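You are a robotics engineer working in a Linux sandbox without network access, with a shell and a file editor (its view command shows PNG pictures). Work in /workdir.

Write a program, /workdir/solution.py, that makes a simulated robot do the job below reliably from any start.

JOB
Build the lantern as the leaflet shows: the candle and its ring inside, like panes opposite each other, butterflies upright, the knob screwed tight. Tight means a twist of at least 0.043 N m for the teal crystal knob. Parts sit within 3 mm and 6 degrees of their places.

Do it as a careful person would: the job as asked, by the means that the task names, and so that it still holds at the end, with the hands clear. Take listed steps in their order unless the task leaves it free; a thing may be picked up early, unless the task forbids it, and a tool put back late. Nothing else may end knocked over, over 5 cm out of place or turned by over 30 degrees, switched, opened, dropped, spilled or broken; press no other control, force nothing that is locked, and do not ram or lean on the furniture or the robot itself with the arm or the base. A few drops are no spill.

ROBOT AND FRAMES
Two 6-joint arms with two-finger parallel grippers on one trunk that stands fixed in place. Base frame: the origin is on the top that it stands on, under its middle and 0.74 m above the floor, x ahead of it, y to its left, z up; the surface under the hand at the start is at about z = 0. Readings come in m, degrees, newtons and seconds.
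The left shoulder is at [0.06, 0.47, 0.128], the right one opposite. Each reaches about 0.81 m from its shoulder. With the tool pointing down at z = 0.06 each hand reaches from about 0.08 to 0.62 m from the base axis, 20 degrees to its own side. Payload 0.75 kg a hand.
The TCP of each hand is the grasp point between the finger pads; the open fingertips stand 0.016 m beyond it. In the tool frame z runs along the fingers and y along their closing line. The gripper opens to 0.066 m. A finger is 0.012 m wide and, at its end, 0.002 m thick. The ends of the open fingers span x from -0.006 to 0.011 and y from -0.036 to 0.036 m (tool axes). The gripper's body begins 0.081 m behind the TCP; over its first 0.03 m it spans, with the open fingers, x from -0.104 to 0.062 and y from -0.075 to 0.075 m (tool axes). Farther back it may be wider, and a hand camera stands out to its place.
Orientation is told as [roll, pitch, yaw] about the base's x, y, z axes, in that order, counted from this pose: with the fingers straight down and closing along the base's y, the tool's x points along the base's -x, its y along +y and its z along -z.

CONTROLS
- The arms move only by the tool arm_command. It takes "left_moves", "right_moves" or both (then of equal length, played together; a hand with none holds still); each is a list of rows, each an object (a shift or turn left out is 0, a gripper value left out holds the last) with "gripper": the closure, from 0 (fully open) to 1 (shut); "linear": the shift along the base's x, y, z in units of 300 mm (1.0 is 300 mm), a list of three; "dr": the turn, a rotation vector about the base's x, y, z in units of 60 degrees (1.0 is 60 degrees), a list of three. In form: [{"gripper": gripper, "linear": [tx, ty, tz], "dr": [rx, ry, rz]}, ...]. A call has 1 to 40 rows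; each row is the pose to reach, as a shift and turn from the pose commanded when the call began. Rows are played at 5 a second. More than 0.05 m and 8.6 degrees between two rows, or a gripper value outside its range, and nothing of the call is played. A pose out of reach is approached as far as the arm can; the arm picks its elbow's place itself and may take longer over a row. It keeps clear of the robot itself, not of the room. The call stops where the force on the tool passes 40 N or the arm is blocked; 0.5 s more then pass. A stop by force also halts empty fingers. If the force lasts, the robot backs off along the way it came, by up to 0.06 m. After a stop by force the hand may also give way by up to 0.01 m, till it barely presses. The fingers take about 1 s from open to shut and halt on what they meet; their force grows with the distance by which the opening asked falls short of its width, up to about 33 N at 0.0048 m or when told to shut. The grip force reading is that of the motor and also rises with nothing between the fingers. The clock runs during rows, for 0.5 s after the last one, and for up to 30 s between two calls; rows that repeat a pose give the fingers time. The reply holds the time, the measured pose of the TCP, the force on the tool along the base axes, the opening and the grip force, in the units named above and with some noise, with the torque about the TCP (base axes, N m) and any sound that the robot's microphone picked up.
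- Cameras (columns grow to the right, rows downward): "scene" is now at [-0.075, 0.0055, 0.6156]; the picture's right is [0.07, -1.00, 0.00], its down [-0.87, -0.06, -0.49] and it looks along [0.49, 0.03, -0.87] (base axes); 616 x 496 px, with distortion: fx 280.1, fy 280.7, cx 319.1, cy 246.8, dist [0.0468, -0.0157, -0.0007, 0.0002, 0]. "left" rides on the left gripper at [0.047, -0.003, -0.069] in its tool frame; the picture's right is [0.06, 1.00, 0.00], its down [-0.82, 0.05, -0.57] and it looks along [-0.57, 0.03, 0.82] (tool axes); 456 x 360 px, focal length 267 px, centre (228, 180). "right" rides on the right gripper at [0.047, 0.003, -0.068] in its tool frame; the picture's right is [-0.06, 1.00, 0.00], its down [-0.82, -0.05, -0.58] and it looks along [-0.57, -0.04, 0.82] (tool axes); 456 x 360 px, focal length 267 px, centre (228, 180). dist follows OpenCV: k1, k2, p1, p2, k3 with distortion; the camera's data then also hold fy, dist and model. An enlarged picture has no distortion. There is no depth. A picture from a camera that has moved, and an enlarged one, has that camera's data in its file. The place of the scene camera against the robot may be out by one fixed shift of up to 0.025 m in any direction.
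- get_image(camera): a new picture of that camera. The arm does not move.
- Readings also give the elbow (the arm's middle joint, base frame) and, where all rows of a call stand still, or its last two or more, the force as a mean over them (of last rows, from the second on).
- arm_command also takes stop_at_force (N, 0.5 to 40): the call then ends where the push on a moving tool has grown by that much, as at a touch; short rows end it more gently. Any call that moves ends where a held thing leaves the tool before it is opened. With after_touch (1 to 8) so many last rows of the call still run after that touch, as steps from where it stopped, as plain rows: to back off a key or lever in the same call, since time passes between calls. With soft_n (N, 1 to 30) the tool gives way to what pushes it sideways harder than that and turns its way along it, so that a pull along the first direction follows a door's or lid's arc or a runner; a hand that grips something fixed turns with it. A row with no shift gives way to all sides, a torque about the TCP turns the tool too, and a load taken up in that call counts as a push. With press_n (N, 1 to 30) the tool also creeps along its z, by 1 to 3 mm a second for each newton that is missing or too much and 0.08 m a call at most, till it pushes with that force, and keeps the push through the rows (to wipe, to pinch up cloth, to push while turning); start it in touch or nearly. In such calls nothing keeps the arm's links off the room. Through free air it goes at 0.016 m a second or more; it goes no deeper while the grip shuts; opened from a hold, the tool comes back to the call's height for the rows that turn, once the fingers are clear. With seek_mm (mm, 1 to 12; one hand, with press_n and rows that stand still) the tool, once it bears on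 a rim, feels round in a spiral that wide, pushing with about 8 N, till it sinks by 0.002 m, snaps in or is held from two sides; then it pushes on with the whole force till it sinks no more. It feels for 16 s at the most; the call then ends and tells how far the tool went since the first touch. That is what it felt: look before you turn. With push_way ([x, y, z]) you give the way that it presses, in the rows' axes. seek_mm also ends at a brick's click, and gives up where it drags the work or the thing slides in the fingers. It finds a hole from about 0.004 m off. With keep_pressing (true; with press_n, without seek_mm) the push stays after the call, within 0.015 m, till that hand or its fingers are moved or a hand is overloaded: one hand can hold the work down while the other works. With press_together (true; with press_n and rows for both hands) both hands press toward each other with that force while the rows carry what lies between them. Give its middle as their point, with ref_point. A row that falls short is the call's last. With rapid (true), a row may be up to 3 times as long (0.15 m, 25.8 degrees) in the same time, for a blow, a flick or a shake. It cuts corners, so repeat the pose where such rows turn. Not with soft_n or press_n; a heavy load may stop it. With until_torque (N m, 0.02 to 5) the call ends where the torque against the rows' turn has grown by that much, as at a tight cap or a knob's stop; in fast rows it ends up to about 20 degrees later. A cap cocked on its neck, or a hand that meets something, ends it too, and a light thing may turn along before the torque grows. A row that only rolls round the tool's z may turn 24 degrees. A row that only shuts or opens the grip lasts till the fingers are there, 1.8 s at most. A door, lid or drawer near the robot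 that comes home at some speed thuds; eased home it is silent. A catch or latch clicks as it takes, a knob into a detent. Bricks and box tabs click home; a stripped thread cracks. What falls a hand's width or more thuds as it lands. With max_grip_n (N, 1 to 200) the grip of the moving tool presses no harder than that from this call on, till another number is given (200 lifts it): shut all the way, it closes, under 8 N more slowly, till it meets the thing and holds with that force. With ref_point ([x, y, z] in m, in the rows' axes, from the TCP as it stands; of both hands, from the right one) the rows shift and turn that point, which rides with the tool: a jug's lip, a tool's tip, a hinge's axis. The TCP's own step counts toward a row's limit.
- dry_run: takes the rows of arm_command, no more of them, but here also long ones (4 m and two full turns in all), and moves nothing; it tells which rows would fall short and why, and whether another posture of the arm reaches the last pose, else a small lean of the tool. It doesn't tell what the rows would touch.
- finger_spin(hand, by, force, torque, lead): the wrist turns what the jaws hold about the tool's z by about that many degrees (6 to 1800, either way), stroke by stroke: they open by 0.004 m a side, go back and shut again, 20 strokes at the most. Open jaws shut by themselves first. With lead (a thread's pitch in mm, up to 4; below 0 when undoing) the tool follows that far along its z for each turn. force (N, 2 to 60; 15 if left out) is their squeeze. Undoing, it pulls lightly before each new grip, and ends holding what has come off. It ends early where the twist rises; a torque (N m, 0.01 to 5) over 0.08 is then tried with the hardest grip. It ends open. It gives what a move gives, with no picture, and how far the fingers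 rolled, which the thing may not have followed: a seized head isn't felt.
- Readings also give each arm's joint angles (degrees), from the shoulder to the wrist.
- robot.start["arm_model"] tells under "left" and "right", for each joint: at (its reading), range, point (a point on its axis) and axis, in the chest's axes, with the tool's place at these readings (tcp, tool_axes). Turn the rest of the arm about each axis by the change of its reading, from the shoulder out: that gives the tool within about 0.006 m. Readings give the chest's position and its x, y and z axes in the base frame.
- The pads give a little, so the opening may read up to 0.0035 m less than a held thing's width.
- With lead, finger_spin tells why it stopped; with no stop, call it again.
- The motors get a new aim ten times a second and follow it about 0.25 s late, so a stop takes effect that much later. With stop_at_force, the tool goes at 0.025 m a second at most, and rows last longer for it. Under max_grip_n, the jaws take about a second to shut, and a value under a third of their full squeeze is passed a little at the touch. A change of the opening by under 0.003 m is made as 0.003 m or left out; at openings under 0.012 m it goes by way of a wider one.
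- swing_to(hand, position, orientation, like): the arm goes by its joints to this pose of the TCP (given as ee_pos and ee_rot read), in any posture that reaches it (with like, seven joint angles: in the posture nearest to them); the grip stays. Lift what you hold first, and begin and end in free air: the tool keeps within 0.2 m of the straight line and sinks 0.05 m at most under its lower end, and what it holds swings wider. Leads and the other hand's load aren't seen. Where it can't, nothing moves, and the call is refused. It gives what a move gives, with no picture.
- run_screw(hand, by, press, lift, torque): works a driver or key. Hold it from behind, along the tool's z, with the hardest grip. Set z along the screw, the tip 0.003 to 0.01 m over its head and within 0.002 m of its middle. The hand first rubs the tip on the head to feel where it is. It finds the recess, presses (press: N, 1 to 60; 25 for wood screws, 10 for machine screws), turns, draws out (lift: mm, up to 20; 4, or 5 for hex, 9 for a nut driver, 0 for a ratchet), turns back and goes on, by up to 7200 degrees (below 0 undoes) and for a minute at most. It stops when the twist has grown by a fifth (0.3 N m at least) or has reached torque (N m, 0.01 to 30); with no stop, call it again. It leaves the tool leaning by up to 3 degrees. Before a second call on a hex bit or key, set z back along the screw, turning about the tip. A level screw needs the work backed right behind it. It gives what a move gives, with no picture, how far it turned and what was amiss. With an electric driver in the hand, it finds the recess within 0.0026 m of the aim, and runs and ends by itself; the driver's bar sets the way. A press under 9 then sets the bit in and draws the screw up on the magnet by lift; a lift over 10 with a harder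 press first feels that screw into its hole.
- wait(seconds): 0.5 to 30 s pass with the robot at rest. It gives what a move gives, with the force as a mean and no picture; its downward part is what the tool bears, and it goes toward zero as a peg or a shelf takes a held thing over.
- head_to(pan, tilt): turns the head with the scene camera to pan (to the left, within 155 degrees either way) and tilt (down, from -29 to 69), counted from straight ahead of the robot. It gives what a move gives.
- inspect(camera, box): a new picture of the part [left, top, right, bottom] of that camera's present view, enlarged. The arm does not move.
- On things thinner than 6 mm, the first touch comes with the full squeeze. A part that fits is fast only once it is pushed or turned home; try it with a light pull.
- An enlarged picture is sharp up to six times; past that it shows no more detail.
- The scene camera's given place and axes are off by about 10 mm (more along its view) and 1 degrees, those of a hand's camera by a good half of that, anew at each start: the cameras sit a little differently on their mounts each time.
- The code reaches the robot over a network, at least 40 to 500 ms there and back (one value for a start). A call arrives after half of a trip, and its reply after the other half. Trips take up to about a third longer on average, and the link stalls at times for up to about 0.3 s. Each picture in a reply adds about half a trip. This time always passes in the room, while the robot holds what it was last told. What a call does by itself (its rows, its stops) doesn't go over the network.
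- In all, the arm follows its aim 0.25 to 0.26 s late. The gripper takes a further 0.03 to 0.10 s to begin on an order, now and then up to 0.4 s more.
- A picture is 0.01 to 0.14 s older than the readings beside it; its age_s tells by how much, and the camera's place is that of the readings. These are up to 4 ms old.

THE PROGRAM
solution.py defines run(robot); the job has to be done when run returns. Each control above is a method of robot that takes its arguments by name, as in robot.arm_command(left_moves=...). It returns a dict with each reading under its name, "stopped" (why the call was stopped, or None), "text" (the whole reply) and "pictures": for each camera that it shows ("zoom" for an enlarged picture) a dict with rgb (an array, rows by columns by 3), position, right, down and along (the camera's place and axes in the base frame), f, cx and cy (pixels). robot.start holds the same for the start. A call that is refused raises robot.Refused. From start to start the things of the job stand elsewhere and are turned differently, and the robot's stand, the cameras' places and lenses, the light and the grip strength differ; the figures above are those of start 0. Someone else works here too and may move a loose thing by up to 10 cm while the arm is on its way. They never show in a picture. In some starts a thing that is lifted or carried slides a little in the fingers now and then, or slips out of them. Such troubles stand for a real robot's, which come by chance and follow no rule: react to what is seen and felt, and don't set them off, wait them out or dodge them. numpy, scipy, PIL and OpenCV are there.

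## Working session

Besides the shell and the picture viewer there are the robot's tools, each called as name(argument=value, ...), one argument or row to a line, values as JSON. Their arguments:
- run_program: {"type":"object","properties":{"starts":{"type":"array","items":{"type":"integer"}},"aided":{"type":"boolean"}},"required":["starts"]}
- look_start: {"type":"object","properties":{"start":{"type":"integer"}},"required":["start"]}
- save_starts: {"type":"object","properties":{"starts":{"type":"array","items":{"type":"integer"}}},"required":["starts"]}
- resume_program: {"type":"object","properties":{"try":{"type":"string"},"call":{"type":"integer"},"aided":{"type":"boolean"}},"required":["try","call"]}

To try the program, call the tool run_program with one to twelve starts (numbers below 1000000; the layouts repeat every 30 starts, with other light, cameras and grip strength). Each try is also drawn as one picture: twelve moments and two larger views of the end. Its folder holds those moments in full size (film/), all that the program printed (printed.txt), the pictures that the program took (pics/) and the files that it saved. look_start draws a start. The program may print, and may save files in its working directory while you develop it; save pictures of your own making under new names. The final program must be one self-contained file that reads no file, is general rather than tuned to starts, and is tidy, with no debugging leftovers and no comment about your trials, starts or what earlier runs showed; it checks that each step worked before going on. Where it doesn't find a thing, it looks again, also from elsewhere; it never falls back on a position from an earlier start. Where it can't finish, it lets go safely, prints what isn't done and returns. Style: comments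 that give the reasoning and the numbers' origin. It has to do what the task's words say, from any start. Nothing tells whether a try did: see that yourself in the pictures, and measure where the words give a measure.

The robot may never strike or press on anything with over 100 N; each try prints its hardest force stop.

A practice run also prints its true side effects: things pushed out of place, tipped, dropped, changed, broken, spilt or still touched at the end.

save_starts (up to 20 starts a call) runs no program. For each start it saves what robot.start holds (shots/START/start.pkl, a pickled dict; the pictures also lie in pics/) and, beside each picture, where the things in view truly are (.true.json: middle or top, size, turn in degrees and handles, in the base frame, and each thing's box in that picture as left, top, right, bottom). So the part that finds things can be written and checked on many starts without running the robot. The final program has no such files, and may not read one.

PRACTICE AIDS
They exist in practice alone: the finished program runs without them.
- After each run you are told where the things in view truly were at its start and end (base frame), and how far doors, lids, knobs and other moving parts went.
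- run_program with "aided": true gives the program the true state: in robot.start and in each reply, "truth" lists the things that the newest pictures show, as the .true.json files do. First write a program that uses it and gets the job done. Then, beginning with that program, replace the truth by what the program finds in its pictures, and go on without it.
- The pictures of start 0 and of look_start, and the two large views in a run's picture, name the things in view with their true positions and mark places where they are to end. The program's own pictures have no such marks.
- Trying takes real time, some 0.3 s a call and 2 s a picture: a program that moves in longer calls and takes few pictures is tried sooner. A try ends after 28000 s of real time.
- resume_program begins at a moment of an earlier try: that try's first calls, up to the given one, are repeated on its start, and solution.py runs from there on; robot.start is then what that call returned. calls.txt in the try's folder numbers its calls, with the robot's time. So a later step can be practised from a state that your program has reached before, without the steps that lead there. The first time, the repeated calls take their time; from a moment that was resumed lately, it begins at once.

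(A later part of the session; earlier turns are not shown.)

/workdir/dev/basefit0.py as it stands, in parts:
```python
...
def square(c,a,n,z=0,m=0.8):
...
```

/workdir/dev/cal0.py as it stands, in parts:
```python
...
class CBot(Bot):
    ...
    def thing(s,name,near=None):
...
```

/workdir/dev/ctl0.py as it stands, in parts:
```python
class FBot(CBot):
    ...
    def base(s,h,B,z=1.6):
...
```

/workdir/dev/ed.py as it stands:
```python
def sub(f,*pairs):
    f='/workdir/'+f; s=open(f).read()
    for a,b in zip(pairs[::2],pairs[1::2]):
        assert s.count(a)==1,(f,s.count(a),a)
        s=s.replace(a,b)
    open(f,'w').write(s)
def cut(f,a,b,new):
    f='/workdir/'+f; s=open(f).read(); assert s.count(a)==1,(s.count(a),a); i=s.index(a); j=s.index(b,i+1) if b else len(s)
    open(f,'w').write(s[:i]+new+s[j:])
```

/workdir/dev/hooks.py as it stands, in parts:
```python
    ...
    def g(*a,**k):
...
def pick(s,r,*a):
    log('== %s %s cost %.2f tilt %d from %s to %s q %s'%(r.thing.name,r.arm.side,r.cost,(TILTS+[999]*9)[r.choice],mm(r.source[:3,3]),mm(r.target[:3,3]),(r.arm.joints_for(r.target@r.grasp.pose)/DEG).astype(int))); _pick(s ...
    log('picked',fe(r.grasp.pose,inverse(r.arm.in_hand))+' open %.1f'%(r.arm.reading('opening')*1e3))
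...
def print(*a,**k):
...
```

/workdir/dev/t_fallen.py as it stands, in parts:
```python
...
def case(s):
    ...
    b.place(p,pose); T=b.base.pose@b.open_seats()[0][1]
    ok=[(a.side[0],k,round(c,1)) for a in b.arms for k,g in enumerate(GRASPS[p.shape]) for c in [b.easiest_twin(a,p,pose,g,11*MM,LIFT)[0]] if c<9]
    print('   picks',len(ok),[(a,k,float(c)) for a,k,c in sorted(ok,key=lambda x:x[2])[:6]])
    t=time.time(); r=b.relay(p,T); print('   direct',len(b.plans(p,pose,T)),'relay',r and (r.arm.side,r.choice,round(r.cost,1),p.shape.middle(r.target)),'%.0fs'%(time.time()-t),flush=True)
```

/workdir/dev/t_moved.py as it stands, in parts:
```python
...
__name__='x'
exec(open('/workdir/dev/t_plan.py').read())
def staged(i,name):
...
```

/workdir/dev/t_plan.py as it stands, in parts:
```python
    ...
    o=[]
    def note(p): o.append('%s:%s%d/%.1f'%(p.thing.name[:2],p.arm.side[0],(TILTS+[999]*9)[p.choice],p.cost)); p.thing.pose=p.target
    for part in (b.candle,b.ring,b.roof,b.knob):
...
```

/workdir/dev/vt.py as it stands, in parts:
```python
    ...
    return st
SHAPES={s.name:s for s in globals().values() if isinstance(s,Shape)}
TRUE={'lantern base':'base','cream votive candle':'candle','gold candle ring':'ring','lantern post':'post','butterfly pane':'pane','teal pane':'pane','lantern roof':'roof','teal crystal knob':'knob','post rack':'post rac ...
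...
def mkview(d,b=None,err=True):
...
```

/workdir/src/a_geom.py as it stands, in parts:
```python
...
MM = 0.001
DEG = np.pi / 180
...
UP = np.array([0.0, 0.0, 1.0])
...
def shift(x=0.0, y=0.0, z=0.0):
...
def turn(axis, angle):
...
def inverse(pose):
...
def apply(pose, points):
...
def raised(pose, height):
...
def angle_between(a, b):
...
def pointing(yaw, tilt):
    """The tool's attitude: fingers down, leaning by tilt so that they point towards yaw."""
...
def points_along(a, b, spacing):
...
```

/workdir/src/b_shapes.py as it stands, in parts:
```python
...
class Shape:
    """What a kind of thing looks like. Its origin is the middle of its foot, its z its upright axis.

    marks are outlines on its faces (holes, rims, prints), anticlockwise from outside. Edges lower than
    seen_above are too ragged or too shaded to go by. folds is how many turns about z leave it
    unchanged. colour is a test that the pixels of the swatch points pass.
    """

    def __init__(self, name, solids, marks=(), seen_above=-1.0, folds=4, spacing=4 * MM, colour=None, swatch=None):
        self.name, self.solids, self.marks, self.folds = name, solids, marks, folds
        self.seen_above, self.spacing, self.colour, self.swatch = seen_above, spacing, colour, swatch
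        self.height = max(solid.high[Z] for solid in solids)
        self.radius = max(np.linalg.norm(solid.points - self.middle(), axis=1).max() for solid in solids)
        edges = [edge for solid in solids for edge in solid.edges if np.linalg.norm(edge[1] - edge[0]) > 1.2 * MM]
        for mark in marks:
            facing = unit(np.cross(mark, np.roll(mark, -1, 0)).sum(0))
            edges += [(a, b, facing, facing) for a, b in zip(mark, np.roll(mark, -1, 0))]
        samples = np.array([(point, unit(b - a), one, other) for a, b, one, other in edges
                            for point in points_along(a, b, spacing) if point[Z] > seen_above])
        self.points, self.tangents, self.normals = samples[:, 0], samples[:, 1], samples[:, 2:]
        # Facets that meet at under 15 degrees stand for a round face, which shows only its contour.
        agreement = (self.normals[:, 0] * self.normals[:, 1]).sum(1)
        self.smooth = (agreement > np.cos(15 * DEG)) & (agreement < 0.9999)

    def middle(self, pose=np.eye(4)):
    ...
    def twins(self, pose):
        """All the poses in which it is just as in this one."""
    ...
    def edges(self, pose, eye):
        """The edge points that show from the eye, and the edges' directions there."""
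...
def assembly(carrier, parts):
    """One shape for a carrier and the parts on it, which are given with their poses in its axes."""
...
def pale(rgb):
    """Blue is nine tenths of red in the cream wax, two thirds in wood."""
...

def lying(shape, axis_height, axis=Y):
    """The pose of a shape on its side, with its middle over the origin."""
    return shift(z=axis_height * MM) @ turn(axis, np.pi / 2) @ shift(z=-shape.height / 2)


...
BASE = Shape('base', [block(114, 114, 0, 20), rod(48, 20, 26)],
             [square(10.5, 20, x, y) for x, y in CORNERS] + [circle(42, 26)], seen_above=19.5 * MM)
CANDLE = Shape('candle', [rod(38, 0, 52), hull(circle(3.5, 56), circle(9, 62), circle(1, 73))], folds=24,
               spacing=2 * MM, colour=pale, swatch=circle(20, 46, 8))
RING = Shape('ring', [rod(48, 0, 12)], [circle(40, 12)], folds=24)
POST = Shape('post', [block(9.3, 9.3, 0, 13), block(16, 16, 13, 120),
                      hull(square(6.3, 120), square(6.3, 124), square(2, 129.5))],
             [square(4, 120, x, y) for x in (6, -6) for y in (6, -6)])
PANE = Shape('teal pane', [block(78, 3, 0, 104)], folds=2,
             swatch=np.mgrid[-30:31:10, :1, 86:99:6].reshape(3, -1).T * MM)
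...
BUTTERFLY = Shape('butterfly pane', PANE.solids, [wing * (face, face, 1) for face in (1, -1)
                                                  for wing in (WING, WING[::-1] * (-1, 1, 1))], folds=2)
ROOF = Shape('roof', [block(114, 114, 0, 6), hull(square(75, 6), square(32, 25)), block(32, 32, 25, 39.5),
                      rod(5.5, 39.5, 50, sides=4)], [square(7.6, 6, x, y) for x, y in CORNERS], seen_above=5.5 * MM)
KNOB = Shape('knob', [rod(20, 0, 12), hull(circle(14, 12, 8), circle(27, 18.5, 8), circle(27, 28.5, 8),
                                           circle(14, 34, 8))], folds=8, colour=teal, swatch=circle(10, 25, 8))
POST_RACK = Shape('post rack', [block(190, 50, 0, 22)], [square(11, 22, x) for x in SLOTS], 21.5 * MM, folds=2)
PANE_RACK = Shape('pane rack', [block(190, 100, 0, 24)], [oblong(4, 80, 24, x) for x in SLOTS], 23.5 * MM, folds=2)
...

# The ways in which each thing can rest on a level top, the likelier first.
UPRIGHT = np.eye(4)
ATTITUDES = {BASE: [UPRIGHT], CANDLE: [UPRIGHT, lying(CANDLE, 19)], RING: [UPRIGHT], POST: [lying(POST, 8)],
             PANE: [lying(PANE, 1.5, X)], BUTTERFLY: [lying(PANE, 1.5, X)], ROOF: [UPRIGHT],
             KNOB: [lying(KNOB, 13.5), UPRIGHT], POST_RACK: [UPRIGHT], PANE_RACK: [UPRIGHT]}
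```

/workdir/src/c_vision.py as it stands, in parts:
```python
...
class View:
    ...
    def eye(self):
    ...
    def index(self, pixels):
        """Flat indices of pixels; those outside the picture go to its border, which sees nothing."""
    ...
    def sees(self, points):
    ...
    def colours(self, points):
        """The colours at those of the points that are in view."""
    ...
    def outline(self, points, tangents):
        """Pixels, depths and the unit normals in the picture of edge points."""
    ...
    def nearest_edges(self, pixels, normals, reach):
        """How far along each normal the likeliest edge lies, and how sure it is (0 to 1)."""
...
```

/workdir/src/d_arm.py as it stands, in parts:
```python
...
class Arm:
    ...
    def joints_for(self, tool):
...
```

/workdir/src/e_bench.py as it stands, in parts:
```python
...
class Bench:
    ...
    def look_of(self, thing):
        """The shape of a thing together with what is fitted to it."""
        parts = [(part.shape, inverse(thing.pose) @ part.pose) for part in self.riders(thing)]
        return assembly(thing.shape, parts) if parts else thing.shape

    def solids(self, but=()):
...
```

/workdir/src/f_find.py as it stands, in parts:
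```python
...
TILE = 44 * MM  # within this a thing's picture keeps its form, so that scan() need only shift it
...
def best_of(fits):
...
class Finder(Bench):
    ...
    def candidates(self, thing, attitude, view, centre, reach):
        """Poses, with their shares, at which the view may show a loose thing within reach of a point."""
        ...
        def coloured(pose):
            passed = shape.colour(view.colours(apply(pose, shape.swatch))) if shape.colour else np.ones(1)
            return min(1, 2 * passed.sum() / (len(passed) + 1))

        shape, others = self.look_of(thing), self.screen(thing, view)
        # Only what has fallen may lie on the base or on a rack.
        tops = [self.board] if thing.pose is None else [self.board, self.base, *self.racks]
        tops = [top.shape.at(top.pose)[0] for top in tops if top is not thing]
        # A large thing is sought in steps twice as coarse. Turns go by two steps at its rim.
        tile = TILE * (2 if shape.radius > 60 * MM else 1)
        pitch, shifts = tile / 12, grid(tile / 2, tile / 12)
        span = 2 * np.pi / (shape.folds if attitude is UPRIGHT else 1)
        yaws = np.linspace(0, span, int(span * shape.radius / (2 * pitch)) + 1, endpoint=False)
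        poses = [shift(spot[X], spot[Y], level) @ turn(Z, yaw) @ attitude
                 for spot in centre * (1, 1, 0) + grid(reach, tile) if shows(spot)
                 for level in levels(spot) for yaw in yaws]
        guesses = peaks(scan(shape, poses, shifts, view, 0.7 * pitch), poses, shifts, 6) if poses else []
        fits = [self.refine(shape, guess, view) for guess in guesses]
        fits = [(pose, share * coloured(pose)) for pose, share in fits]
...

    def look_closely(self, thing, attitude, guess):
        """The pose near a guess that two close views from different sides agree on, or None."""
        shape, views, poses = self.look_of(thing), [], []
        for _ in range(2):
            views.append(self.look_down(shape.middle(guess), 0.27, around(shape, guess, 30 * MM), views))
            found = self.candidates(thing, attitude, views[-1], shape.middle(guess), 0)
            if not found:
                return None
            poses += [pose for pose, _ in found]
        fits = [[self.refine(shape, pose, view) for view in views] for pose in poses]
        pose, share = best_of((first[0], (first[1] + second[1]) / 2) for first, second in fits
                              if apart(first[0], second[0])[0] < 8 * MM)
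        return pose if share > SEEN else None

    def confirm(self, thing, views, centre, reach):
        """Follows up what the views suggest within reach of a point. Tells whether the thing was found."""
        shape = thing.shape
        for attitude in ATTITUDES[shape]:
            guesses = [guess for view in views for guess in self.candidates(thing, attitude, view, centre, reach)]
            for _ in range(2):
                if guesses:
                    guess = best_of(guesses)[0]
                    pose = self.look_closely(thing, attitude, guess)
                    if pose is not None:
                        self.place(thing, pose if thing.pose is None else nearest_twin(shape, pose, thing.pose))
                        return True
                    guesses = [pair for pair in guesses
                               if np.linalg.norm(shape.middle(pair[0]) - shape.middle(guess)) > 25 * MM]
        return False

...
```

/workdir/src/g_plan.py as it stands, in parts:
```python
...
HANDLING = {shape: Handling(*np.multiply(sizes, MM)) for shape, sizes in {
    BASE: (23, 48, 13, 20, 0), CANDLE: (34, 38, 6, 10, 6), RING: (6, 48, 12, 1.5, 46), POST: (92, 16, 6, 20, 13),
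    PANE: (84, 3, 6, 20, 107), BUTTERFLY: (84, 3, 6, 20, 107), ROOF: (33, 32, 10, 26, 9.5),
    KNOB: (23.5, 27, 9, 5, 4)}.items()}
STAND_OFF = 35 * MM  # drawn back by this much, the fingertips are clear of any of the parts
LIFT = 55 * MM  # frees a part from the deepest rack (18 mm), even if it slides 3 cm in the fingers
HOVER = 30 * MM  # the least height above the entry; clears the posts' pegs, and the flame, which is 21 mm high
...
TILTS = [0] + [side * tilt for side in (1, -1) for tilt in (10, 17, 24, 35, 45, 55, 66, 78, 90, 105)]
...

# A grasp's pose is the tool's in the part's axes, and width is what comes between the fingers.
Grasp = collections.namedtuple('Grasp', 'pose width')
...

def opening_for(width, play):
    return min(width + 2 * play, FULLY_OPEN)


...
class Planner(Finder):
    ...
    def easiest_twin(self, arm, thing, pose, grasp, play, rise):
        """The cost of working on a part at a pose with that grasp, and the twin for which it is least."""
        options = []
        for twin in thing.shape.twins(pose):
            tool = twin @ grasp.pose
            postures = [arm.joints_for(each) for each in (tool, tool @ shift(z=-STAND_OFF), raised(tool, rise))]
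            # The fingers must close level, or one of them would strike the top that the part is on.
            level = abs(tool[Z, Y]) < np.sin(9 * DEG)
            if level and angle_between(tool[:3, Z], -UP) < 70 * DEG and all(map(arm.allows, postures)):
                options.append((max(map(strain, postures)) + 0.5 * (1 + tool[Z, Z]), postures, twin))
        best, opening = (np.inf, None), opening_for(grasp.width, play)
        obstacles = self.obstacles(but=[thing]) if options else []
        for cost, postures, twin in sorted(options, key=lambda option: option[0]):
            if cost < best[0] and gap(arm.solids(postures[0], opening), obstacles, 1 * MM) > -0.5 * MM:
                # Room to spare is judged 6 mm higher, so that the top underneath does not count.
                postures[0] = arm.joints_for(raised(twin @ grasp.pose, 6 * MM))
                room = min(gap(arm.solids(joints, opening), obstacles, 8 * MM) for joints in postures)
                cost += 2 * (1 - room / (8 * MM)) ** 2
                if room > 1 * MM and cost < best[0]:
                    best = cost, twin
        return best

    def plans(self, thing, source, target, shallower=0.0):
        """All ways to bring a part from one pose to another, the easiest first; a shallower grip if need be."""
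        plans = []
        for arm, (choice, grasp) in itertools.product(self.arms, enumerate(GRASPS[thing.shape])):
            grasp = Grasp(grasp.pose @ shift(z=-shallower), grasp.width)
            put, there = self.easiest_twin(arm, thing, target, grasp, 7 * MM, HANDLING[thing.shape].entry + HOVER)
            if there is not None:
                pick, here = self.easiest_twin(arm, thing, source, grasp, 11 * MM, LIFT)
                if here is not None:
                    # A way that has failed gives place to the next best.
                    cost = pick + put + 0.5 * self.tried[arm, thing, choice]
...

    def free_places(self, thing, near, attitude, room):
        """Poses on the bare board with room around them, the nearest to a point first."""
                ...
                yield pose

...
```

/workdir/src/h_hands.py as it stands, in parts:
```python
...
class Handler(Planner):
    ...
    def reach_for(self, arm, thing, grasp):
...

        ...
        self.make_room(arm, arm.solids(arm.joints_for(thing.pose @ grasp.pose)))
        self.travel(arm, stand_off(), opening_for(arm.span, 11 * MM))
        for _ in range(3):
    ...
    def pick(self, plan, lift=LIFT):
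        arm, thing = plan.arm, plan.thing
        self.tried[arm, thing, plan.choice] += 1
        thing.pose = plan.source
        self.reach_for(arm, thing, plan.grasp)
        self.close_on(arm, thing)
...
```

View /tmp/a.png

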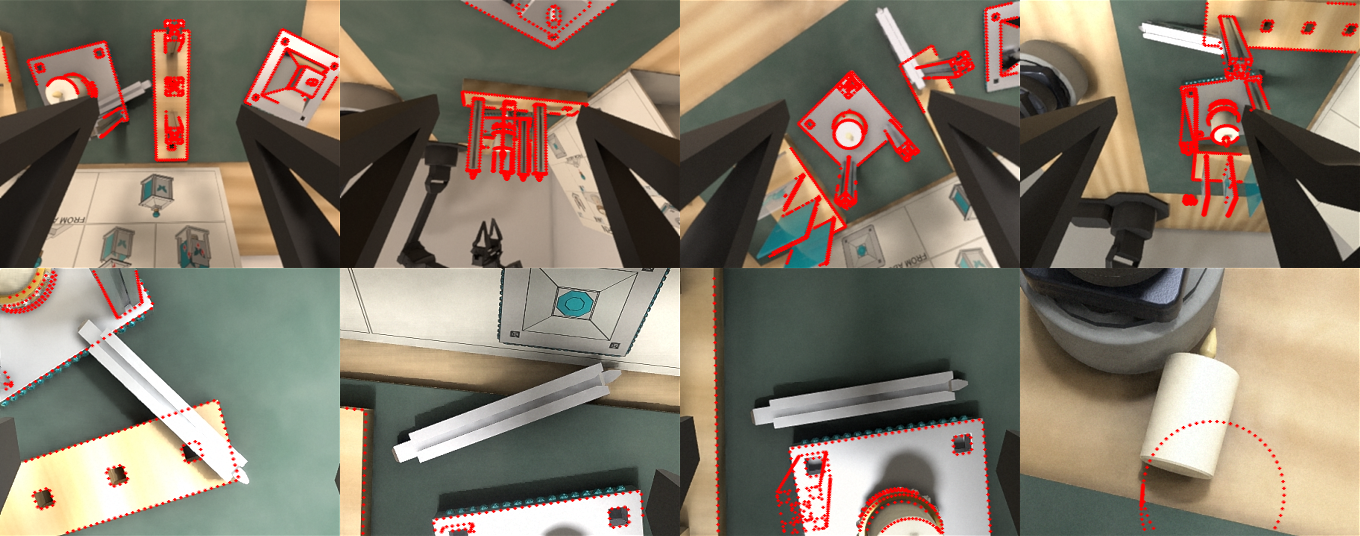

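```bash
cd /workdir && python3 - <<'E'
exec(open('dev/ed.py').read())
cut('src/g_plan.py',"# A grasp's pose is the tool's","def opening_for(",'''# source and target are the twins of the part's poses to be used.
Plan = collections.namedtuple('Plan', 'cost arm thing grasp source target')


class Grasp:
    """The tool's pose in a part's axes, and the width that comes between the fingers.

    The open fingers leave `play` on each side, and close along a line at most `slant` off level.
    """

    def __init__(self, pose, width, makeshift=False):
        self.pose, self.width = pose, width
        self.play, self.slant = (6 * MM, 25 * DEG) if makeshift else (11 * MM, 9 * DEG)


def grasp_on(shape, tilt):
    height, width, depth, floor, _ = HANDLING[shape]
    pose = shift(z=height) @ pointing(0, tilt) @ shift(z=-depth)
    return Grasp(raised(pose, max(floor - apply(pose, square(12, 16))[:, Z].min(), 0)), width)


def grasps_across(shape, heights, reach):
    """Makeshifts along a part that lies. The corners of the fingertips go `reach` mm past its axis."""
    for height, tilt, yaw in itertools.product(heights, np.arange(45, 136, 15) * DEG, (0, np.pi)):
        depth = 16 - (reach - 6 * abs(np.cos(tilt))) / np.sin(tilt)
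        yield Grasp(shift(z=height * MM) @ pointing(yaw, tilt) @ shift(z=-depth * MM), HANDLING[shape].width, True)


GRASPS = {shape: [grasp_on(shape, tilt * DEG) for tilt in TILTS] for shape in HANDLING}
# For a part in a tight spot: a shallower grip, or another place on it.
MAKESHIFTS = {shape: [Grasp(grasp.pose @ shift(z=-3 * MM), grasp.width, True) for grasp in GRASPS[shape]]
              for shape in HANDLING}
MAKESHIFTS[CANDLE] += grasps_across(CANDLE, (10, 22, 43), 9)
MAKESHIFTS[POST] += grasps_across(POST, (22, 45, 68, 90, 110), 5.5)
# The knob is short enough to be taken by its ends. As it lies, its axis slopes by 0 or 11 degrees.
MAKESHIFTS[KNOB] += [Grasp(shift(*KNOB.middle()) @ pointing(yaw * DEG, 85 * DEG) @ turn(Z, side * DEG)
                           @ shift(z=-10 * MM), KNOB.height, True) for yaw in (0, 15, 30) for side in (90, -90)]


''')
cut('src/g_plan.py','''        options = []
        for twin in thing.shape.twins(pose):''','''        best, opening =''','''        options = []
        for twin in thing.shape.twins(pose):
            tool = twin @ grasp.pose
            slant = np.arcsin(min(abs(tool[Z, Y]), 1))
            if slant < grasp.slant and angle_between(tool[:3, Z], -UP) < 70 * DEG:
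                postures = [arm.joints_for(each) for each in (tool, tool @ shift(z=-STAND_OFF), raised(tool, rise))]
                if all(map(arm.allows, postures)):
                    options.append((max(map(strain, postures)) + 0.5 * (1 + tool[Z, Z]) + slant, postures, twin))
''')
cut('src/g_plan.py','    def plans(self','    def free_places(','''    def plans(self, thing, source, target, grasps=GRASPS):
        """All ways to bring a part from one pose to another, the easiest first; makeshifts if need be."""
        plans = []
        for arm, grasp in itertools.product(self.arms, grasps[thing.shape]):
            pick, here = self.easiest_twin(arm, thing, source, grasp, grasp.play, LIFT)
            if here is not None:
                put, there = self.easiest_twin(arm, thing, target, grasp, 7 * MM, HANDLING[thing.shape].entry + HOVER)
                if there is not None:
                    # A way that has failed gives place to the next best.
                    cost = pick + put + (grasps is MAKESHIFTS) + 0.5 * self.tried[arm, thing, grasp]
                    plans.append(Plan(cost, arm, thing, grasp, here, there))
        if plans or grasps is MAKESHIFTS:
            return sorted(plans, key=lambda plan: plan.cost)
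        return self.plans(thing, source, target, MAKESHIFTS)

''')
sub('src/h_hands.py','opening_for(arm.span, 11 * MM)','opening_for(arm.span, grasp.play)','plan.choice','plan.grasp')
sub('dev/hooks.py','(TILTS+[999]*9)[r.choice]','(TILTS+list(range(1000,1200)))[(GRASPS[r.thing.shape]+MAKESHIFTS[r.thing.shape]).index(r.grasp)]')
sub('dev/t_plan.py','(TILTS+[999]*9)[p.choice]','(TILTS+list(range(1000,1200)))[(GRASPS[p.thing.shape]+MAKESHIFTS[p.thing.shape]).index(p.grasp)]')
sub('dev/t_fallen.py','enumerate(GRASPS[p.shape])','enumerate(MAKESHIFTS[p.shape])','g,11*MM','g,g.play','r.choice','r.grasp.pose[:3,3]')
sub('src/b_shapes.py','''def lying(shape, axis_height, axis=Y):
    """The pose of a shape on its side, with its middle over the origin."""
    return shift(z=axis_height * MM) @ turn(axis, np.pi / 2) @ shift(z=-shape.height / 2)
''','''def lying(shape, middle_height, tilt=90, axis=Y):
    """The pose of a shape tipped over by so many degrees, with its middle over the origin."""
    return shift(z=middle_height * MM) @ turn(axis, tilt * DEG) @ shift(z=-shape.height / 2)
''')
cut('src/b_shapes.py','# The ways in which each thing',None,'''# The ways in which each thing can rest, the likelier first. A fallen post or roof may be propped on a rack.
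UPRIGHT = np.eye(4)
ATTITUDES = {BASE: [UPRIGHT], CANDLE: [UPRIGHT, lying(CANDLE, 19)], RING: [UPRIGHT],
             POST: [lying(POST, 8), lying(POST, 22, 76), lying(POST, 22, 104)],
             PANE: [lying(PANE, 1.5, axis=X)], BUTTERFLY: [lying(PANE, 1.5, axis=X)],
             ROOF: [UPRIGHT, lying(ROOF, 39, 15)], KNOB: [lying(KNOB, 13.5), UPRIGHT],
             POST_RACK: [UPRIGHT], PANE_RACK: [UPRIGHT]}
''')
E
./mk.sh src/[a-i]_*.py; python3 dev/lint.py
(timeout 500 python3 dev/t_fallen.py 122 126 127 > /tmp/f1.txt 2>&1 &); timeout 500 python3 dev/t_fallen.py 121 125 128; sleep 20; cat /tmp/f1.txt
```

```text
undefined set()
unused []
long [] 1815
121 [0.274, 0.002, 0.036] -155.0 90 found (array([279.29,   5.24,  49.32]), array([ 0.42, -0.88, -0.24]), np.float64(0.68))
   picks 0 []
   direct 0 relay None 22s
125 [0.206, 0.074, 0.032] -92.0 107 found (array([206.19,  74.36,  30.67]), array([-0.96,  0.05, -0.28]), np.float64(0.82))
   picks 14 [('l', 85, 0.0), ('l', 86, 0.0), ('r', 85, 0.8), ('r', 86, 0.8), ('l', 9, 1.2), ('l', 39, 1.2)]
   direct 0 relay ('left', array([-0.01,  0.  ,  0.09]), np.float64(1.2), array([0.15, 0.08, 0.03])) 24s
128 [0.058, 0.049, 0.019] -93.0 90 found (array([56.28, 53.14, 18.88]), array([-1.  ,  0.05, -0.  ]), np.float64(0.89))
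   picks 14 [('l', 29, 0.5), ('l', 30, 0.5), ('l', 31, 0.6), ('l', 32, 0.6), ('l', 45, 0.6), ('l', 46, 0.6)]
   direct 0 relay ('left', array([ 0.01, -0.  ,  0.01]), np.float64(1.5), array([0.16, 0.07, 0.03])) 29s
122 [0.208, 0.059, 0.038] -89.0 85 found (array([203.47,  57.84,  52.39]), array([ 0.49, -0.84, -0.24]), np.float64(0.78))
   picks 28 [('l', 29, 0.1), ('l', 30, 0.1), ('l', 31, 0.1), ('l', 32, 0.1), ('l', 43, 0.1), ('l', 44, 0.1)]
   direct 0 relay ('left', array([-0.01,  0.  ,  0.06]), np.float64(1.2), array([0.27, 0.16, 0.03])) 29s
126 [0.373, -0.007, 0.016] -155.0 90 found (array([366.98,  -6.73,  29.52]), array([ 0.47, -0.86, -0.21]), np.float64(0.84))
   picks 16 [('l', 59, 0.6), ('l', 60, 0.6), ('r', 27, 0.6), ('r', 28, 0.6), ('r', 41, 0.6), ('r', 42, 0.6)]
   direct 0 relay ('right', array([-0.01,  0.  ,  0.04]), np.float64(1.6), array([ 0.13, -0.09,  0.03])) 29s
127 [0.338, -0.016, 0.016] -179.0 90 found (array([337.37, -15.18,  29.99]), array([ 0.23, -0.94, -0.24]), np.float64(0.74))
   picks 20 [('r', 27, 0.5), ('r', 28, 0.5), ('l', 43, 0.6), ('l', 44, 0.6), ('r', 41, 0.7), ('r', 42, 0.7)]
   direct 0 relay ('right', array([-0.01,  0.  ,  0.02]), np.float64(1.9), array([0.17, 0.12, 0.03])) 31s
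```

```bash
cd /workdir && python3 - <<'E'
exec(open('dev/ed.py').read())
cut('src/b_shapes.py','# The ways in which each thing',None,'''# The ways in which each thing can rest on a level top, the likelier first.
UPRIGHT = np.eye(4)
ATTITUDES = {BASE: [UPRIGHT], CANDLE: [UPRIGHT, lying(CANDLE, 19)], RING: [UPRIGHT], POST: [lying(POST, 8)],
             PANE: [lying(PANE, 1.5, axis=X)], BUTTERFLY: [lying(PANE, 1.5, axis=X)], ROOF: [UPRIGHT],
             KNOB: [lying(KNOB, 13.5), UPRIGHT], POST_RACK: [UPRIGHT], PANE_RACK: [UPRIGHT]}
# After a fall, a long part may also rest with one end up on a rack or on the base.
PROPPED = {POST: [lying(POST, 22, 76), lying(POST, 22, 104)], ROOF: [lying(ROOF, 39, 15)]}
''')
sub('src/f_find.py',
'''    def look_closely(self, thing, attitude, guess):''','''    def look_closely(self, thing, attitudes, guess):''',
'''            found = self.candidates(thing, attitude, views[-1], shape.middle(guess), 0)
            if not found:
                return None
            poses += [pose for pose, _ in found]
''','''            found = [pose for attitude in attitudes
                     for pose, _ in self.candidates(thing, attitude, views[-1], shape.middle(guess), 0)]
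            if not found:
                return None
            poses += found
''',
'''        shape = thing.shape
        for attitude in ATTITUDES[shape]:
            guesses = [guess for view in views for guess in self.candidates(thing, attitude, view, centre, reach)]
''','''        shape = thing.shape
        propped = [] if thing.pose is None else PROPPED.get(shape, [])
        for attitudes in ([attitude, *propped] for attitude in ATTITUDES[shape]):
            guesses = [guess for attitude, view in itertools.product(attitudes, views)
                       for guess in self.candidates(thing, attitude, view, centre, reach)]
''','self.look_closely(thing, attitude, guess)','self.look_closely(thing, attitudes, guess)')
E
cat > /tmp/c.py <<'E'
__name__='x'
exec(open('/workdir/dev/t_fallen.py').read())
sw=np.array([(0,0,z) for z in range(20,120,8)])*MM
for s in '121 122 125 126 127'.split():
    st,b,p,tr,vi=case(s)
    for k,d in enumerate(st['views']):
        if not (vi-8<=k<=vi+18 and ('search' in d['tag'] or 'closely' in d['tag'])): continue
        v=mkview(d,b); out=[]
        for c in [np.array(tr['centre'])]+([np.array([.207,.305,0])] if s=='121' else [np.array([.45,-.05,0])] if s=='125' else []):
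          for j,att in enumerate(ATTITUDES[POST]+PROPPED[POST]):
            pose,sh=best_of(b.candidates(p,att,v,c,0))
            if pose is not None: out.append((sh,j,pose))
        if out:
            sh,j,pose=max(out,key=lambda x:x[0]); col=v.colours(apply(pose,sw))
            print(s,k,d['tag'].split('/')[-2][:6],'att',j,'%.2f'%sh,((POST.middle(pose)-tr['centre'])*1e3).round(),len(col),np.median(col,0) if len(col) else '','pale %.2f'%pale(col).mean() if len(col) else '')
E
python3 /tmp/c.py
```

```text
121 73 search att 1 0.82 [ 6.  2. 13.] 8 [121.  109.5 102. ] pale 0.25
121 74 search att 0 0.57 [ 7. -4. -1.] 9 [129. 115. 104.] pale 0.22
121 75 search att 2 0.51 [-16.  28.  13.] 9 [157. 147. 138.] pale 0.89
121 76 look_c att 2 0.59 [-69. 298. -14.] 13 [254. 242. 229.] pale 1.00
121 77 look_c att 2 0.64 [-66. 307.  -6.] 13 [224. 205. 195.] pale 1.00
122 68 search att 2 0.78 [-5. -1. 14.] 8 [165.5 165.5 170.5] pale 1.00
122 69 search att 0 0.73 [-8.  7.  0.] 11 [175. 171. 173.] pale 1.00
122 70 search att 0 0.59 [  0. -10.   1.] 13 [185. 180. 176.] pale 1.00
122 71 look_c att 0 0.77 [-2. -3.  1.] 13 [250. 253. 253.] pale 1.00
122 72 look_c att 0 0.80 [-3. -3.  0.] 13 [218. 216. 217.] pale 1.00
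125 69 search att 2 0.68 [-1.  2. -2.] 13 [243. 235. 234.] pale 1.00
125 70 search att 2 0.74 [ 7.  6. 19.] 11 [255. 255. 255.] pale 1.00
125 71 search att 2 0.62 [ 2.  2. -1.] 13 [136. 134. 129.] pale 0.69
125 72 look_c att 2 0.82 [ 0.  0. -1.] 13 [255. 255. 255.] pale 1.00
125 73 look_c att 2 0.76 [-0. -0. -2.] 13 [227. 219. 218.] pale 1.00
125 76 overvi att 2 0.76 [-0.  3. -2.] 13 [231. 227. 226.] pale 1.00
125 77 overvi att 1 0.76 [ 231. -147.  -10.] 13 [176. 148. 111.] pale 0.00
125 78 overvi att 0 0.72 [242. -87. -16.] 0  
125 79 overvi att 2 0.53 [ 275. -148.   -2.] 1 [137. 146. 136.] pale 1.00
125 80 overvi att 2 0.53 [  2. -35.  19.] 6 [63.5 72.  64. ] pale 0.17
125 82 overvi att 2 0.79 [ 228. -146.  -10.] 8 [224.  209.5 189.5] pale 1.00
125 83 overvi att 2 0.73 [ 3. -1. 20.] 13 [255. 255. 255.] pale 1.00
125 84 overvi att 2 0.71 [ 2. -3. -2.] 13 [173. 169. 166.] pale 1.00
125 85 overvi att 2 0.61 [ 1. -2. -2.] 5 [255. 255. 255.] pale 1.00
125 87 overvi att 1 0.72 [231. -77. -10.] 10 [162.  138.  100.5] pale 0.00
125 88 look_c att 0 0.73 [ 245. -131.  -24.] 0  
125 89 look_c att 0 0.64 [ 242. -167.  -16.] 9 [188. 175. 158.] pale 1.00
125 90 look_c att 0 0.74 [ 238. -101.  -16.] 13 [214. 200. 180.] pale 1.00
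125 91 look_c att 0 0.49 [ 224. -139.  -16.] 13 [163. 134.  98.] pale 0.00
126 57 search att 0 0.81 [-4.  1. -0.] 13 [92. 91. 92.] pale 0.31
126 58 search att 1 0.75 [-2.  1.  6.] 13 [166. 164. 164.] pale 1.00
126 59 search att 0 0.87 [-1. -3. -0.] 9 [100.  99.  97.] pale 0.00
126 60 look_c att 0 0.61 [-8.  7.  0.] 13 [140. 139. 140.] pale 0.77
126 61 look_c att 0 0.81 [-5.  1.  0.] 13 [208. 215. 219.] pale 1.00
127 57 search att 0 0.84 [ 1.  1. -0.] 13 [93. 94. 93.] pale 0.38
127 58 search att 0 0.69 [-0.  1. -0.] 13 [199. 199. 200.] pale 1.00
127 59 search att 2 0.56 [-10.  48.  33.] 2 [135.5 133.5 127.5] pale 1.00
127 60 look_c att 0 0.79 [0. 2. 0.] 13 [107. 109. 108.] pale 0.54
127 61 look_c att 0 0.72 [ 1.  3. -1.] 13 [141. 142. 145.] pale 1.00
```

```bash
cd /workdir && python3 - <<'E'
exec(open('dev/ed.py').read())
sub('src/b_shapes.py',
'''    unchanged. colour is a test that the pixels of the swatch points pass.
''','''    unchanged. An edge gets a point at every `spacing`, but no more than `most`. colour is a test that
    the pixels of the swatch points pass.
''',
'''    def __init__(self, name, solids, marks=(), seen_above=-1.0, folds=4, spacing=4 * MM, colour=None, swatch=None):
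''','''    def __init__(self, name, solids, marks=(), seen_above=-1.0, folds=4, spacing=4 * MM, most=np.inf, colour=None,
                 swatch=None):
''',
'''                            for point in points_along(a, b, spacing) if point[Z] > seen_above])
''','''                            for point in points_along(a, b, max(spacing, np.linalg.norm(b - a) / (most - 0.5)))
                            if point[Z] > seen_above])
''',
'''PANE = Shape('teal pane',''','''# The board's edge or the table's grain can pass for the sides of a post that lies, so its ends count for more.
FALLEN_POST = Shape('post', POST.solids, spacing=1.5 * MM, most=7)
PANE = Shape('teal pane',''')
sub('src/e_bench.py','''        return assembly(thing.shape, parts) if parts else thing.shape
''','''        if parts:
            return assembly(thing.shape, parts)
        return FALLEN_POST if thing.shape is POST else thing.shape
''')
E
sed -i "s/,len(col),np.median.*$/,pose[:3,2])/" /tmp/c.py; python3 /tmp/c.py | cut -c1-75
```

```text
121 73 search att 1 0.77 [ 6.  2. 13.] [ 0.42 -0.87  0.24]
121 74 search att 2 0.50 [-42.  -3.  13.] [-0.21 -0.95 -0.24]
121 75 search att 2 0.63 [-49. 305.  -6.] [ 0.39  0.9  -0.2 ]
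122 68 search att 2 0.50 [-4. -1. 14.] [ 0.49 -0.84 -0.24]
122 69 search att 2 0.46 [ 16. -42.  15.] [ 0.52  0.82 -0.24]
122 70 search att 0 0.59 [ -0. -10.   1.] [-0.43  0.9  -0.  ]
122 71 look_c att 0 0.49 [35.  8.  0.] [1.   0.03 0.  ]
122 72 look_c att 2 0.57 [-9. -8. 14.] [-0.35  0.91 -0.2 ]
125 69 search att 2 0.52 [-0.  1. -2.] [-0.95  0.04 -0.3 ]
125 70 search att 2 0.63 [ 0. -0. -2.] [-0.96  0.04 -0.29]
125 72 look_c att 2 0.67 [ 0.  0. -2.] [-0.96  0.05 -0.28]
125 73 look_c att 2 0.69 [ 0.  0. -2.] [-0.96  0.04 -0.29]
125 76 overvi att 2 0.63 [-0.  2. -2.] [-0.95  0.06 -0.31]
125 77 overvi att 0 0.55 [ 242. -147.  -16.] [ 0.21 -0.98  0.05]
125 78 overvi att 2 0.57 [ 230. -134.   -2.] [ 0.01 -0.97 -0.24]
125 82 overvi att 1 0.52 [ 275. -160.   -2.] [-0.88 -0.42  0.24]
125 83 overvi att 2 0.55 [ 0. -0. -2.] [-0.97  0.06 -0.24]
125 84 overvi att 2 0.65 [ 2. -1. -2.] [-0.94  0.03 -0.34]
125 85 overvi att 2 0.59 [ 2.  5. 19.] [-0.95  0.08 -0.3 ]
125 86 overvi att 2 0.61 [ 39. -15.  19.] [-0.19 -0.95 -0.24]
125 87 overvi att 2 0.57 [ 229. -138.   -2.] [ 0.04 -0.97 -0.24]
125 88 look_c att 2 0.52 [ 234. -171.  -10.] [ 0.02 -0.98 -0.21]
125 89 look_c att 1 0.49 [ 263. -124.  -10.] [-0.36 -0.9   0.24]
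125 90 look_c att 1 0.62 [ 244. -123.  -10.] [-0.01 -0.97  0.24]
125 91 look_c att 1 0.52 [ 262. -125.  -10.] [-0.32 -0.92  0.22]
126 57 search att 0 0.78 [-2.  0. -8.] [ 0.42 -0.9   0.06]
126 58 search att 1 0.47 [ 7.  8. 14.] [ 0.61 -0.75  0.24]
126 59 search att 0 0.57 [-7.  4. -0.] [-0.41  0.91  0.  ]
126 60 look_c att 2 0.51 [-10.  32.   6.] [ 0.94  0.24 -0.24]
126 61 look_c att 0 0.69 [-5.  1. -0.] [ 0.43 -0.9   0.  ]
127 57 search att 0 0.68 [ 1.  1. -0.] [ 0.21 -0.98 -0.  ]
127 58 search att 0 0.51 [ 0.  1. -0.] [ 0.21 -0.98 -0.  ]
127 59 search att 1 0.46 [-0. 22. 14.] [-0.24  0.94  0.25]
127 60 look_c att 0 0.70 [ 0.  2. -0.] [ 0.21 -0.98  0.  ]
127 61 look_c att 0 0.55 [-0.  2. -0.] [ 0.21 -0.98  0.  ]
```

```bash
cd /workdir && cat > /tmp/c2.py <<'E'
__name__='x'
exec(open('/workdir/dev/t_fallen.py').read())
def grooves(w): return [apply(turn(Z,k*np.pi/2),MM*np.array([(8,-w,13),(8,w,13),(8,w,120),(8,-w,120)])) for k in range(4)]
V={'plain':POST,'g4':Shape('post',POST.solids,grooves(4)),'g4m':Shape('post',POST.solids,grooves(4),spacing=2*MM,most=14),'g4m9':Shape('post',POST.solids,grooves(4),spacing=2.5*MM,most=9)}
AX={'121':(.42,-.9,0),'122':(-.46,.89,0),'125':(-.96,.04,-.29),'126':(.43,-.9,0),'127':(.21,-.98,0)}
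for name in sys.argv[1:]:
  FALLEN_POST=V[name]; print(name); FP=[]
  for s in AX:
    st,b,p,tr,vi=case(s); row=[]
    for k,d in enumerate(st['views']):
        if not (vi-8<=k<=vi+18 and ('search' in d['tag'] or 'closely' in d['tag'])): continue
        v=mkview(d,b); out=[]
        for c in [np.array(tr['centre'])]+([np.array([.207,.305,0])] if s=='121' else [np.array([.45,-.05,0])] if s=='125' else []):
          for j,att in enumerate(ATTITUDES[POST]+PROPPED[POST]): out+=b.candidates(p,att,v,c,0)
        def kind(pose):
            e=POST.middle(pose)-tr['centre']
            return 't' if np.linalg.norm(e)<.009 and pose[:3,2]@AX[s]>.985 else 'f' if np.linalg.norm(e)>.05 else 'r' if pose[:3,2]@AX[s]<0 else 'n'
        m={q:max([sh for pose,sh in out if kind(pose)==q],default=0) for q in 'tfr'}
        if m['t'] or m['r']: row.append('%s%d:%d/%d'%('*'*('closely' in d['tag']),k,m['t']*100,m['r']*100))
        if m['f']: FP.append(int(m['f']*100))
    print('  ',s,*row)
  print('   FP',sorted(FP)[::-1][:14],flush=True)
E
(python3 /tmp/c2.py plain g4 > /tmp/o1 &) ; python3 /tmp/c2.py g4m g4m9; sleep 8; cat /tmp/o1
```

```text
g4m
   121 74:0/48 75:0/52
   122 68:0/50 *71:0/48 *72:51/49
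   125 69:52/0 70:63/0 *72:66/45 *73:68/0 76:63/0 77:48/0 83:54/0 84:65/44 85:56/0
   126 57:78/47 59:0/57 *60:0/47 *61:69/52
   127 57:68/0 58:50/0 59:0/46 *60:70/0 *61:54/0
   FP [63, 61, 56, 56, 55, 51, 51, 51, 48, 48]
g4m9
   121 74:0/48 75:0/52
   122 68:0/50 *71:0/48 *72:51/49
   125 69:52/0 70:63/0 *72:66/45 *73:68/0 76:63/0 77:48/0 83:54/0 84:65/44 85:56/0
   126 57:78/47 59:0/57 *60:0/47 *61:69/52
   127 57:68/0 58:50/0 59:0/46 *60:70/0 *61:54/0
   FP [63, 61, 56, 56, 55, 51, 51, 51, 48, 48]
plain
   121 74:0/48 75:0/52
   122 68:0/50 *71:0/48 *72:51/49
   125 69:52/0 70:63/0 *72:66/45 *73:68/0 76:63/0 77:48/0 83:54/0 84:65/44 85:56/0
   126 57:78/47 59:0/57 *60:0/47 *61:69/52
   127 57:68/0 58:50/0 59:0/46 *60:70/0 *61:54/0
   FP [63, 61, 56, 56, 55, 51, 51, 51, 48, 48]
g4
   121 74:0/48 75:0/52
   122 68:0/50 *71:0/48 *72:51/49
   125 69:52/0 70:63/0 *72:66/45 *73:68/0 76:63/0 77:48/0 83:54/0 84:65/44 85:56/0
   126 57:78/47 59:0/57 *60:0/47 *61:69/52
   127 57:68/0 58:50/0 59:0/46 *60:70/0 *61:54/0
   FP [63, 61, 56, 56, 55, 51, 51, 51, 48, 48]
```

```bash
cd /workdir && sed -i "s/^SHAPES={s.name:s for s in globals().values() if isinstance(s,Shape)}/SHAPES={s.name:s for s in list(globals().values())[::-1] if isinstance(s,Shape)}/" dev/vt.py && (python3 /tmp/c2.py plain g4 > /tmp/o1 &) ; python3 /tmp/c2.py g4m g4m9; sleep 8; cat /tmp/o1
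```

```text
g4m
   121 73:57/53 74:0/50 75:0/46
   122 68:56/51 69:0/50 *71:57/0 *72:49/52
   125 69:53/49 70:46/0 71:51/0 *72:68/50 *73:50/0 76:66/49 77:46/0 82:44/0 84:59/50 85:49/0
   126 57:45/56 58:47/0 59:52/63 *60:0/44 *61:60/51
   127 57:67/51 58:48/0 59:0/45 *60:72/45 *61:56/47
   FP [70, 67, 61, 60, 59, 58, 56, 52, 52, 52, 50, 49, 47, 45]
g4m9
   121 73:58/52 74:0/49 75:0/47
   122 68:61/57
   125 69:57/48 70:48/0 71:50/0 *72:65/47 *73:50/44 76:66/48 77:45/0 83:55/0 84:61/48
   126 57:61/0 58:48/0 59:62/62 *60:0/48 *61:59/49
   127 57:66/49 *60:55/50 *61:52/0
   FP [66, 65, 64, 63, 58, 53, 53, 52, 52, 49, 49, 48, 45]
plain
   121 73:76/65 74:56/52 75:0/50
   122 68:70/77 69:67/73 70:0/56 *71:77/65 *72:80/73
   125 69:68/56 70:56/59 71:61/58 *72:82/60 *73:75/51 76:75/55 77:70/50 80:50/49 82:55/0 83:61/61 84:71/64 85:60/49
   126 57:81/66 58:0/63 59:86/85 *60:0/55 *61:81/0
   127 57:84/65 58:69/54 59:0/51 *60:79/71 *61:71/66
   FP [78, 75, 74, 72, 72, 71, 64, 64, 63, 61, 58, 56, 52, 48]
g4
   121 73:60/0 74:51/58 75:0/45
   122 68:63/66 69:50/53 70:0/48 *71:51/57 *72:61/53
   125 69:59/53 70:46/60 71:47/47 *72:67/60 *73:46/51 76:74/60 77:46/0 82:51/0 83:0/52 84:65/62 85:47/0
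   126 57:0/59 58:52/0 59:66/68 *60:0/60 *61:53/50
   127 57:69/60 58:54/0 59:65/58 *60:55/59 *61:58/60
   FP [74, 73, 73, 72, 67, 66, 66, 63, 61, 60, 52, 48, 45, 45]
```

```bash
cd /workdir && cp bak/c8b/e_bench.py src/ && python3 - <<'E'
exec(open('dev/ed.py').read())
sub('src/b_shapes.py',
'''    unchanged. An edge gets a point at every `spacing`, but no more than `most`. colour is a test that
    the pixels of the swatch points pass.
''','''    unchanged. colour is a test that the pixels of the swatch points pass.
''',
'''    def __init__(self, name, solids, marks=(), seen_above=-1.0, folds=4, spacing=4 * MM, most=np.inf, colour=None,
                 swatch=None):
''','''    def __init__(self, name, solids, marks=(), seen_above=-1.0, folds=4, spacing=4 * MM, colour=None, swatch=None):
''',
'''                            for point in points_along(a, b, max(spacing, np.linalg.norm(b - a) / (most - 0.5)))
                            if point[Z] > seen_above])
''','''                            for point in points_along(a, b, spacing) if point[Z] > seen_above])
''',
'''# The board's edge or the table's grain can pass for the sides of a post that lies, so its ends count for more.
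FALLEN_POST = Shape('post', POST.solids, spacing=1.5 * MM, most=7)
''','')
sub('src/f_find.py','''        # A large thing is sought in steps twice as coarse. Turns go by two steps at its rim.
        tile = TILE * (2 if shape.radius > 60 * MM else 1)
''','''        # A broad thing is sought in steps twice as coarse. Turns go by two steps at its rim.
        tile = TILE * (2 if shape.points[:, X].max() > TILE else 1)
''')
E
cat > /tmp/c2.py <<'E'
__name__='x'
exec(open('/workdir/dev/t_fallen.py').read())
AX={'121':(.42,-.9,0),'122':(-.46,.89,0),'125':(-.96,.04,-.29),'126':(.43,-.9,0),'127':(.21,-.98,0)}
def ends(pose,v):
    P,T=POST.edges(pose,v.eye); z=apply(inverse(pose),P)[:,2]; out=[]
    for m in (z<.0125,z>.1205):
        m=m&v.sees(P)
        if m.sum()<3: out.append(-1); continue
        px,dp,n=v.outline(P[m],T[m]); w=max(.0005*v.f/np.median(dp),1.2); o,s=v.nearest_edges(px,n,w); out.append(int(10*(s*(abs(o)<w)).mean()))
    return '%d,%d'%tuple(out)
for s in sys.argv[1:]:
    st,b,p,tr,vi=case(s); row=[];FP=[];t0=time.time()
    for k,d in enumerate(st['views']):
        if not (vi-8<=k<=vi+18 and ('search' in d['tag'] or 'closely' in d['tag'])): continue
        v=mkview(d,b); out=[]
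        for c in [np.array(tr['centre'])+(.008,-.008,0)]+([np.array([.207,.305,0])] if s=='121' else [np.array([.45,-.05,0])] if s=='125' else []):
          for j,att in enumerate(ATTITUDES[POST]+PROPPED[POST]): out+=b.candidates(p,att,v,c,0)
        def kind(pose):
            e=POST.middle(pose)-tr['centre']
            return 't' if np.linalg.norm(e)<.009 and pose[:3,2]@AX[s]>.985 else 'f' if np.linalg.norm(e)>.05 else 'r' if pose[:3,2]@AX[s]<0 else 'n'
        m={q:best_of([(pose,sh) for pose,sh in out if kind(pose)==q]) for q in 'tfr'}
        f=lambda q:'%d(%s)'%(m[q][1]*100,ends(m[q][0],v)) if m[q][1] else '0'
        if m['t'][1] or m['r'][1]: row.append('%s%d:%s/%s'%('*'*('closely' in d['tag']),k,f('t'),f('r')))
        if m['f'][1]: FP.append('*'*('closely' in d['tag'])+f('f'))
    print('  ',s,*row,'\n      FP',*FP,'%.0fs'%(time.time()-t0),flush=True)
E
(python3 /tmp/c2.py 125 > /tmp/o1 &) ; python3 /tmp/c2.py 121 122 126 127; sleep 15; cat /tmp/o1
```

```text
   121 73:74(8,-1)/66(-1,1) 74:55(6,-1)/52(-1,3) 
      FP 56(-1,2) *58(0,3) *62(1,-1) 5s
   122 68:69(5,-1)/71(-1,2) 69:68(-1,-1)/74(-1,-1) 70:0/53(3,-1) *71:77(5,7)/65(0,1) *72:82(-1,6)/75(1,-1) 
      FP 3s
   126 57:82(6,5)/73(-1,2) 58:74(7,-1)/66(3,1) 59:85(-1,-1)/85(-1,-1) *60:78(5,5)/67(-1,2) *61:80(3,7)/75(1,2) 
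      FP 3s
   127 57:84(7,8)/65(0,0) 58:0/47(2,6) 59:67(8,-1)/54(-1,6) *60:79(5,8)/70(1,2) *61:70(1,1)/67(0,1) 
      FP 3s
   125 69:68(7,3)/57(0,4) 70:56(-1,6)/65(0,-1) 71:62(6,4)/56(3,-1) *72:82(5,9)/64(0,2) *73:80(6,6)/57(1,3) 76:76(8,5)/0 77:68(2,-1)/66(0,7) 80:52(-1,5)/46(0,-1) 82:56(-1,5)/53(3,-1) 83:61(7,4)/52(0,1) 84:71(6,5)/64(3,0) 85:63(-1,8)/55(-1,0) 
      FP 55(-1,3) 68(6,5) 73(-1,-1) 79(-1,-1) 65(5,-1) *61(1,-1) *57(-1,-1) *74(-1,4) *59(-1,0) 14s
```

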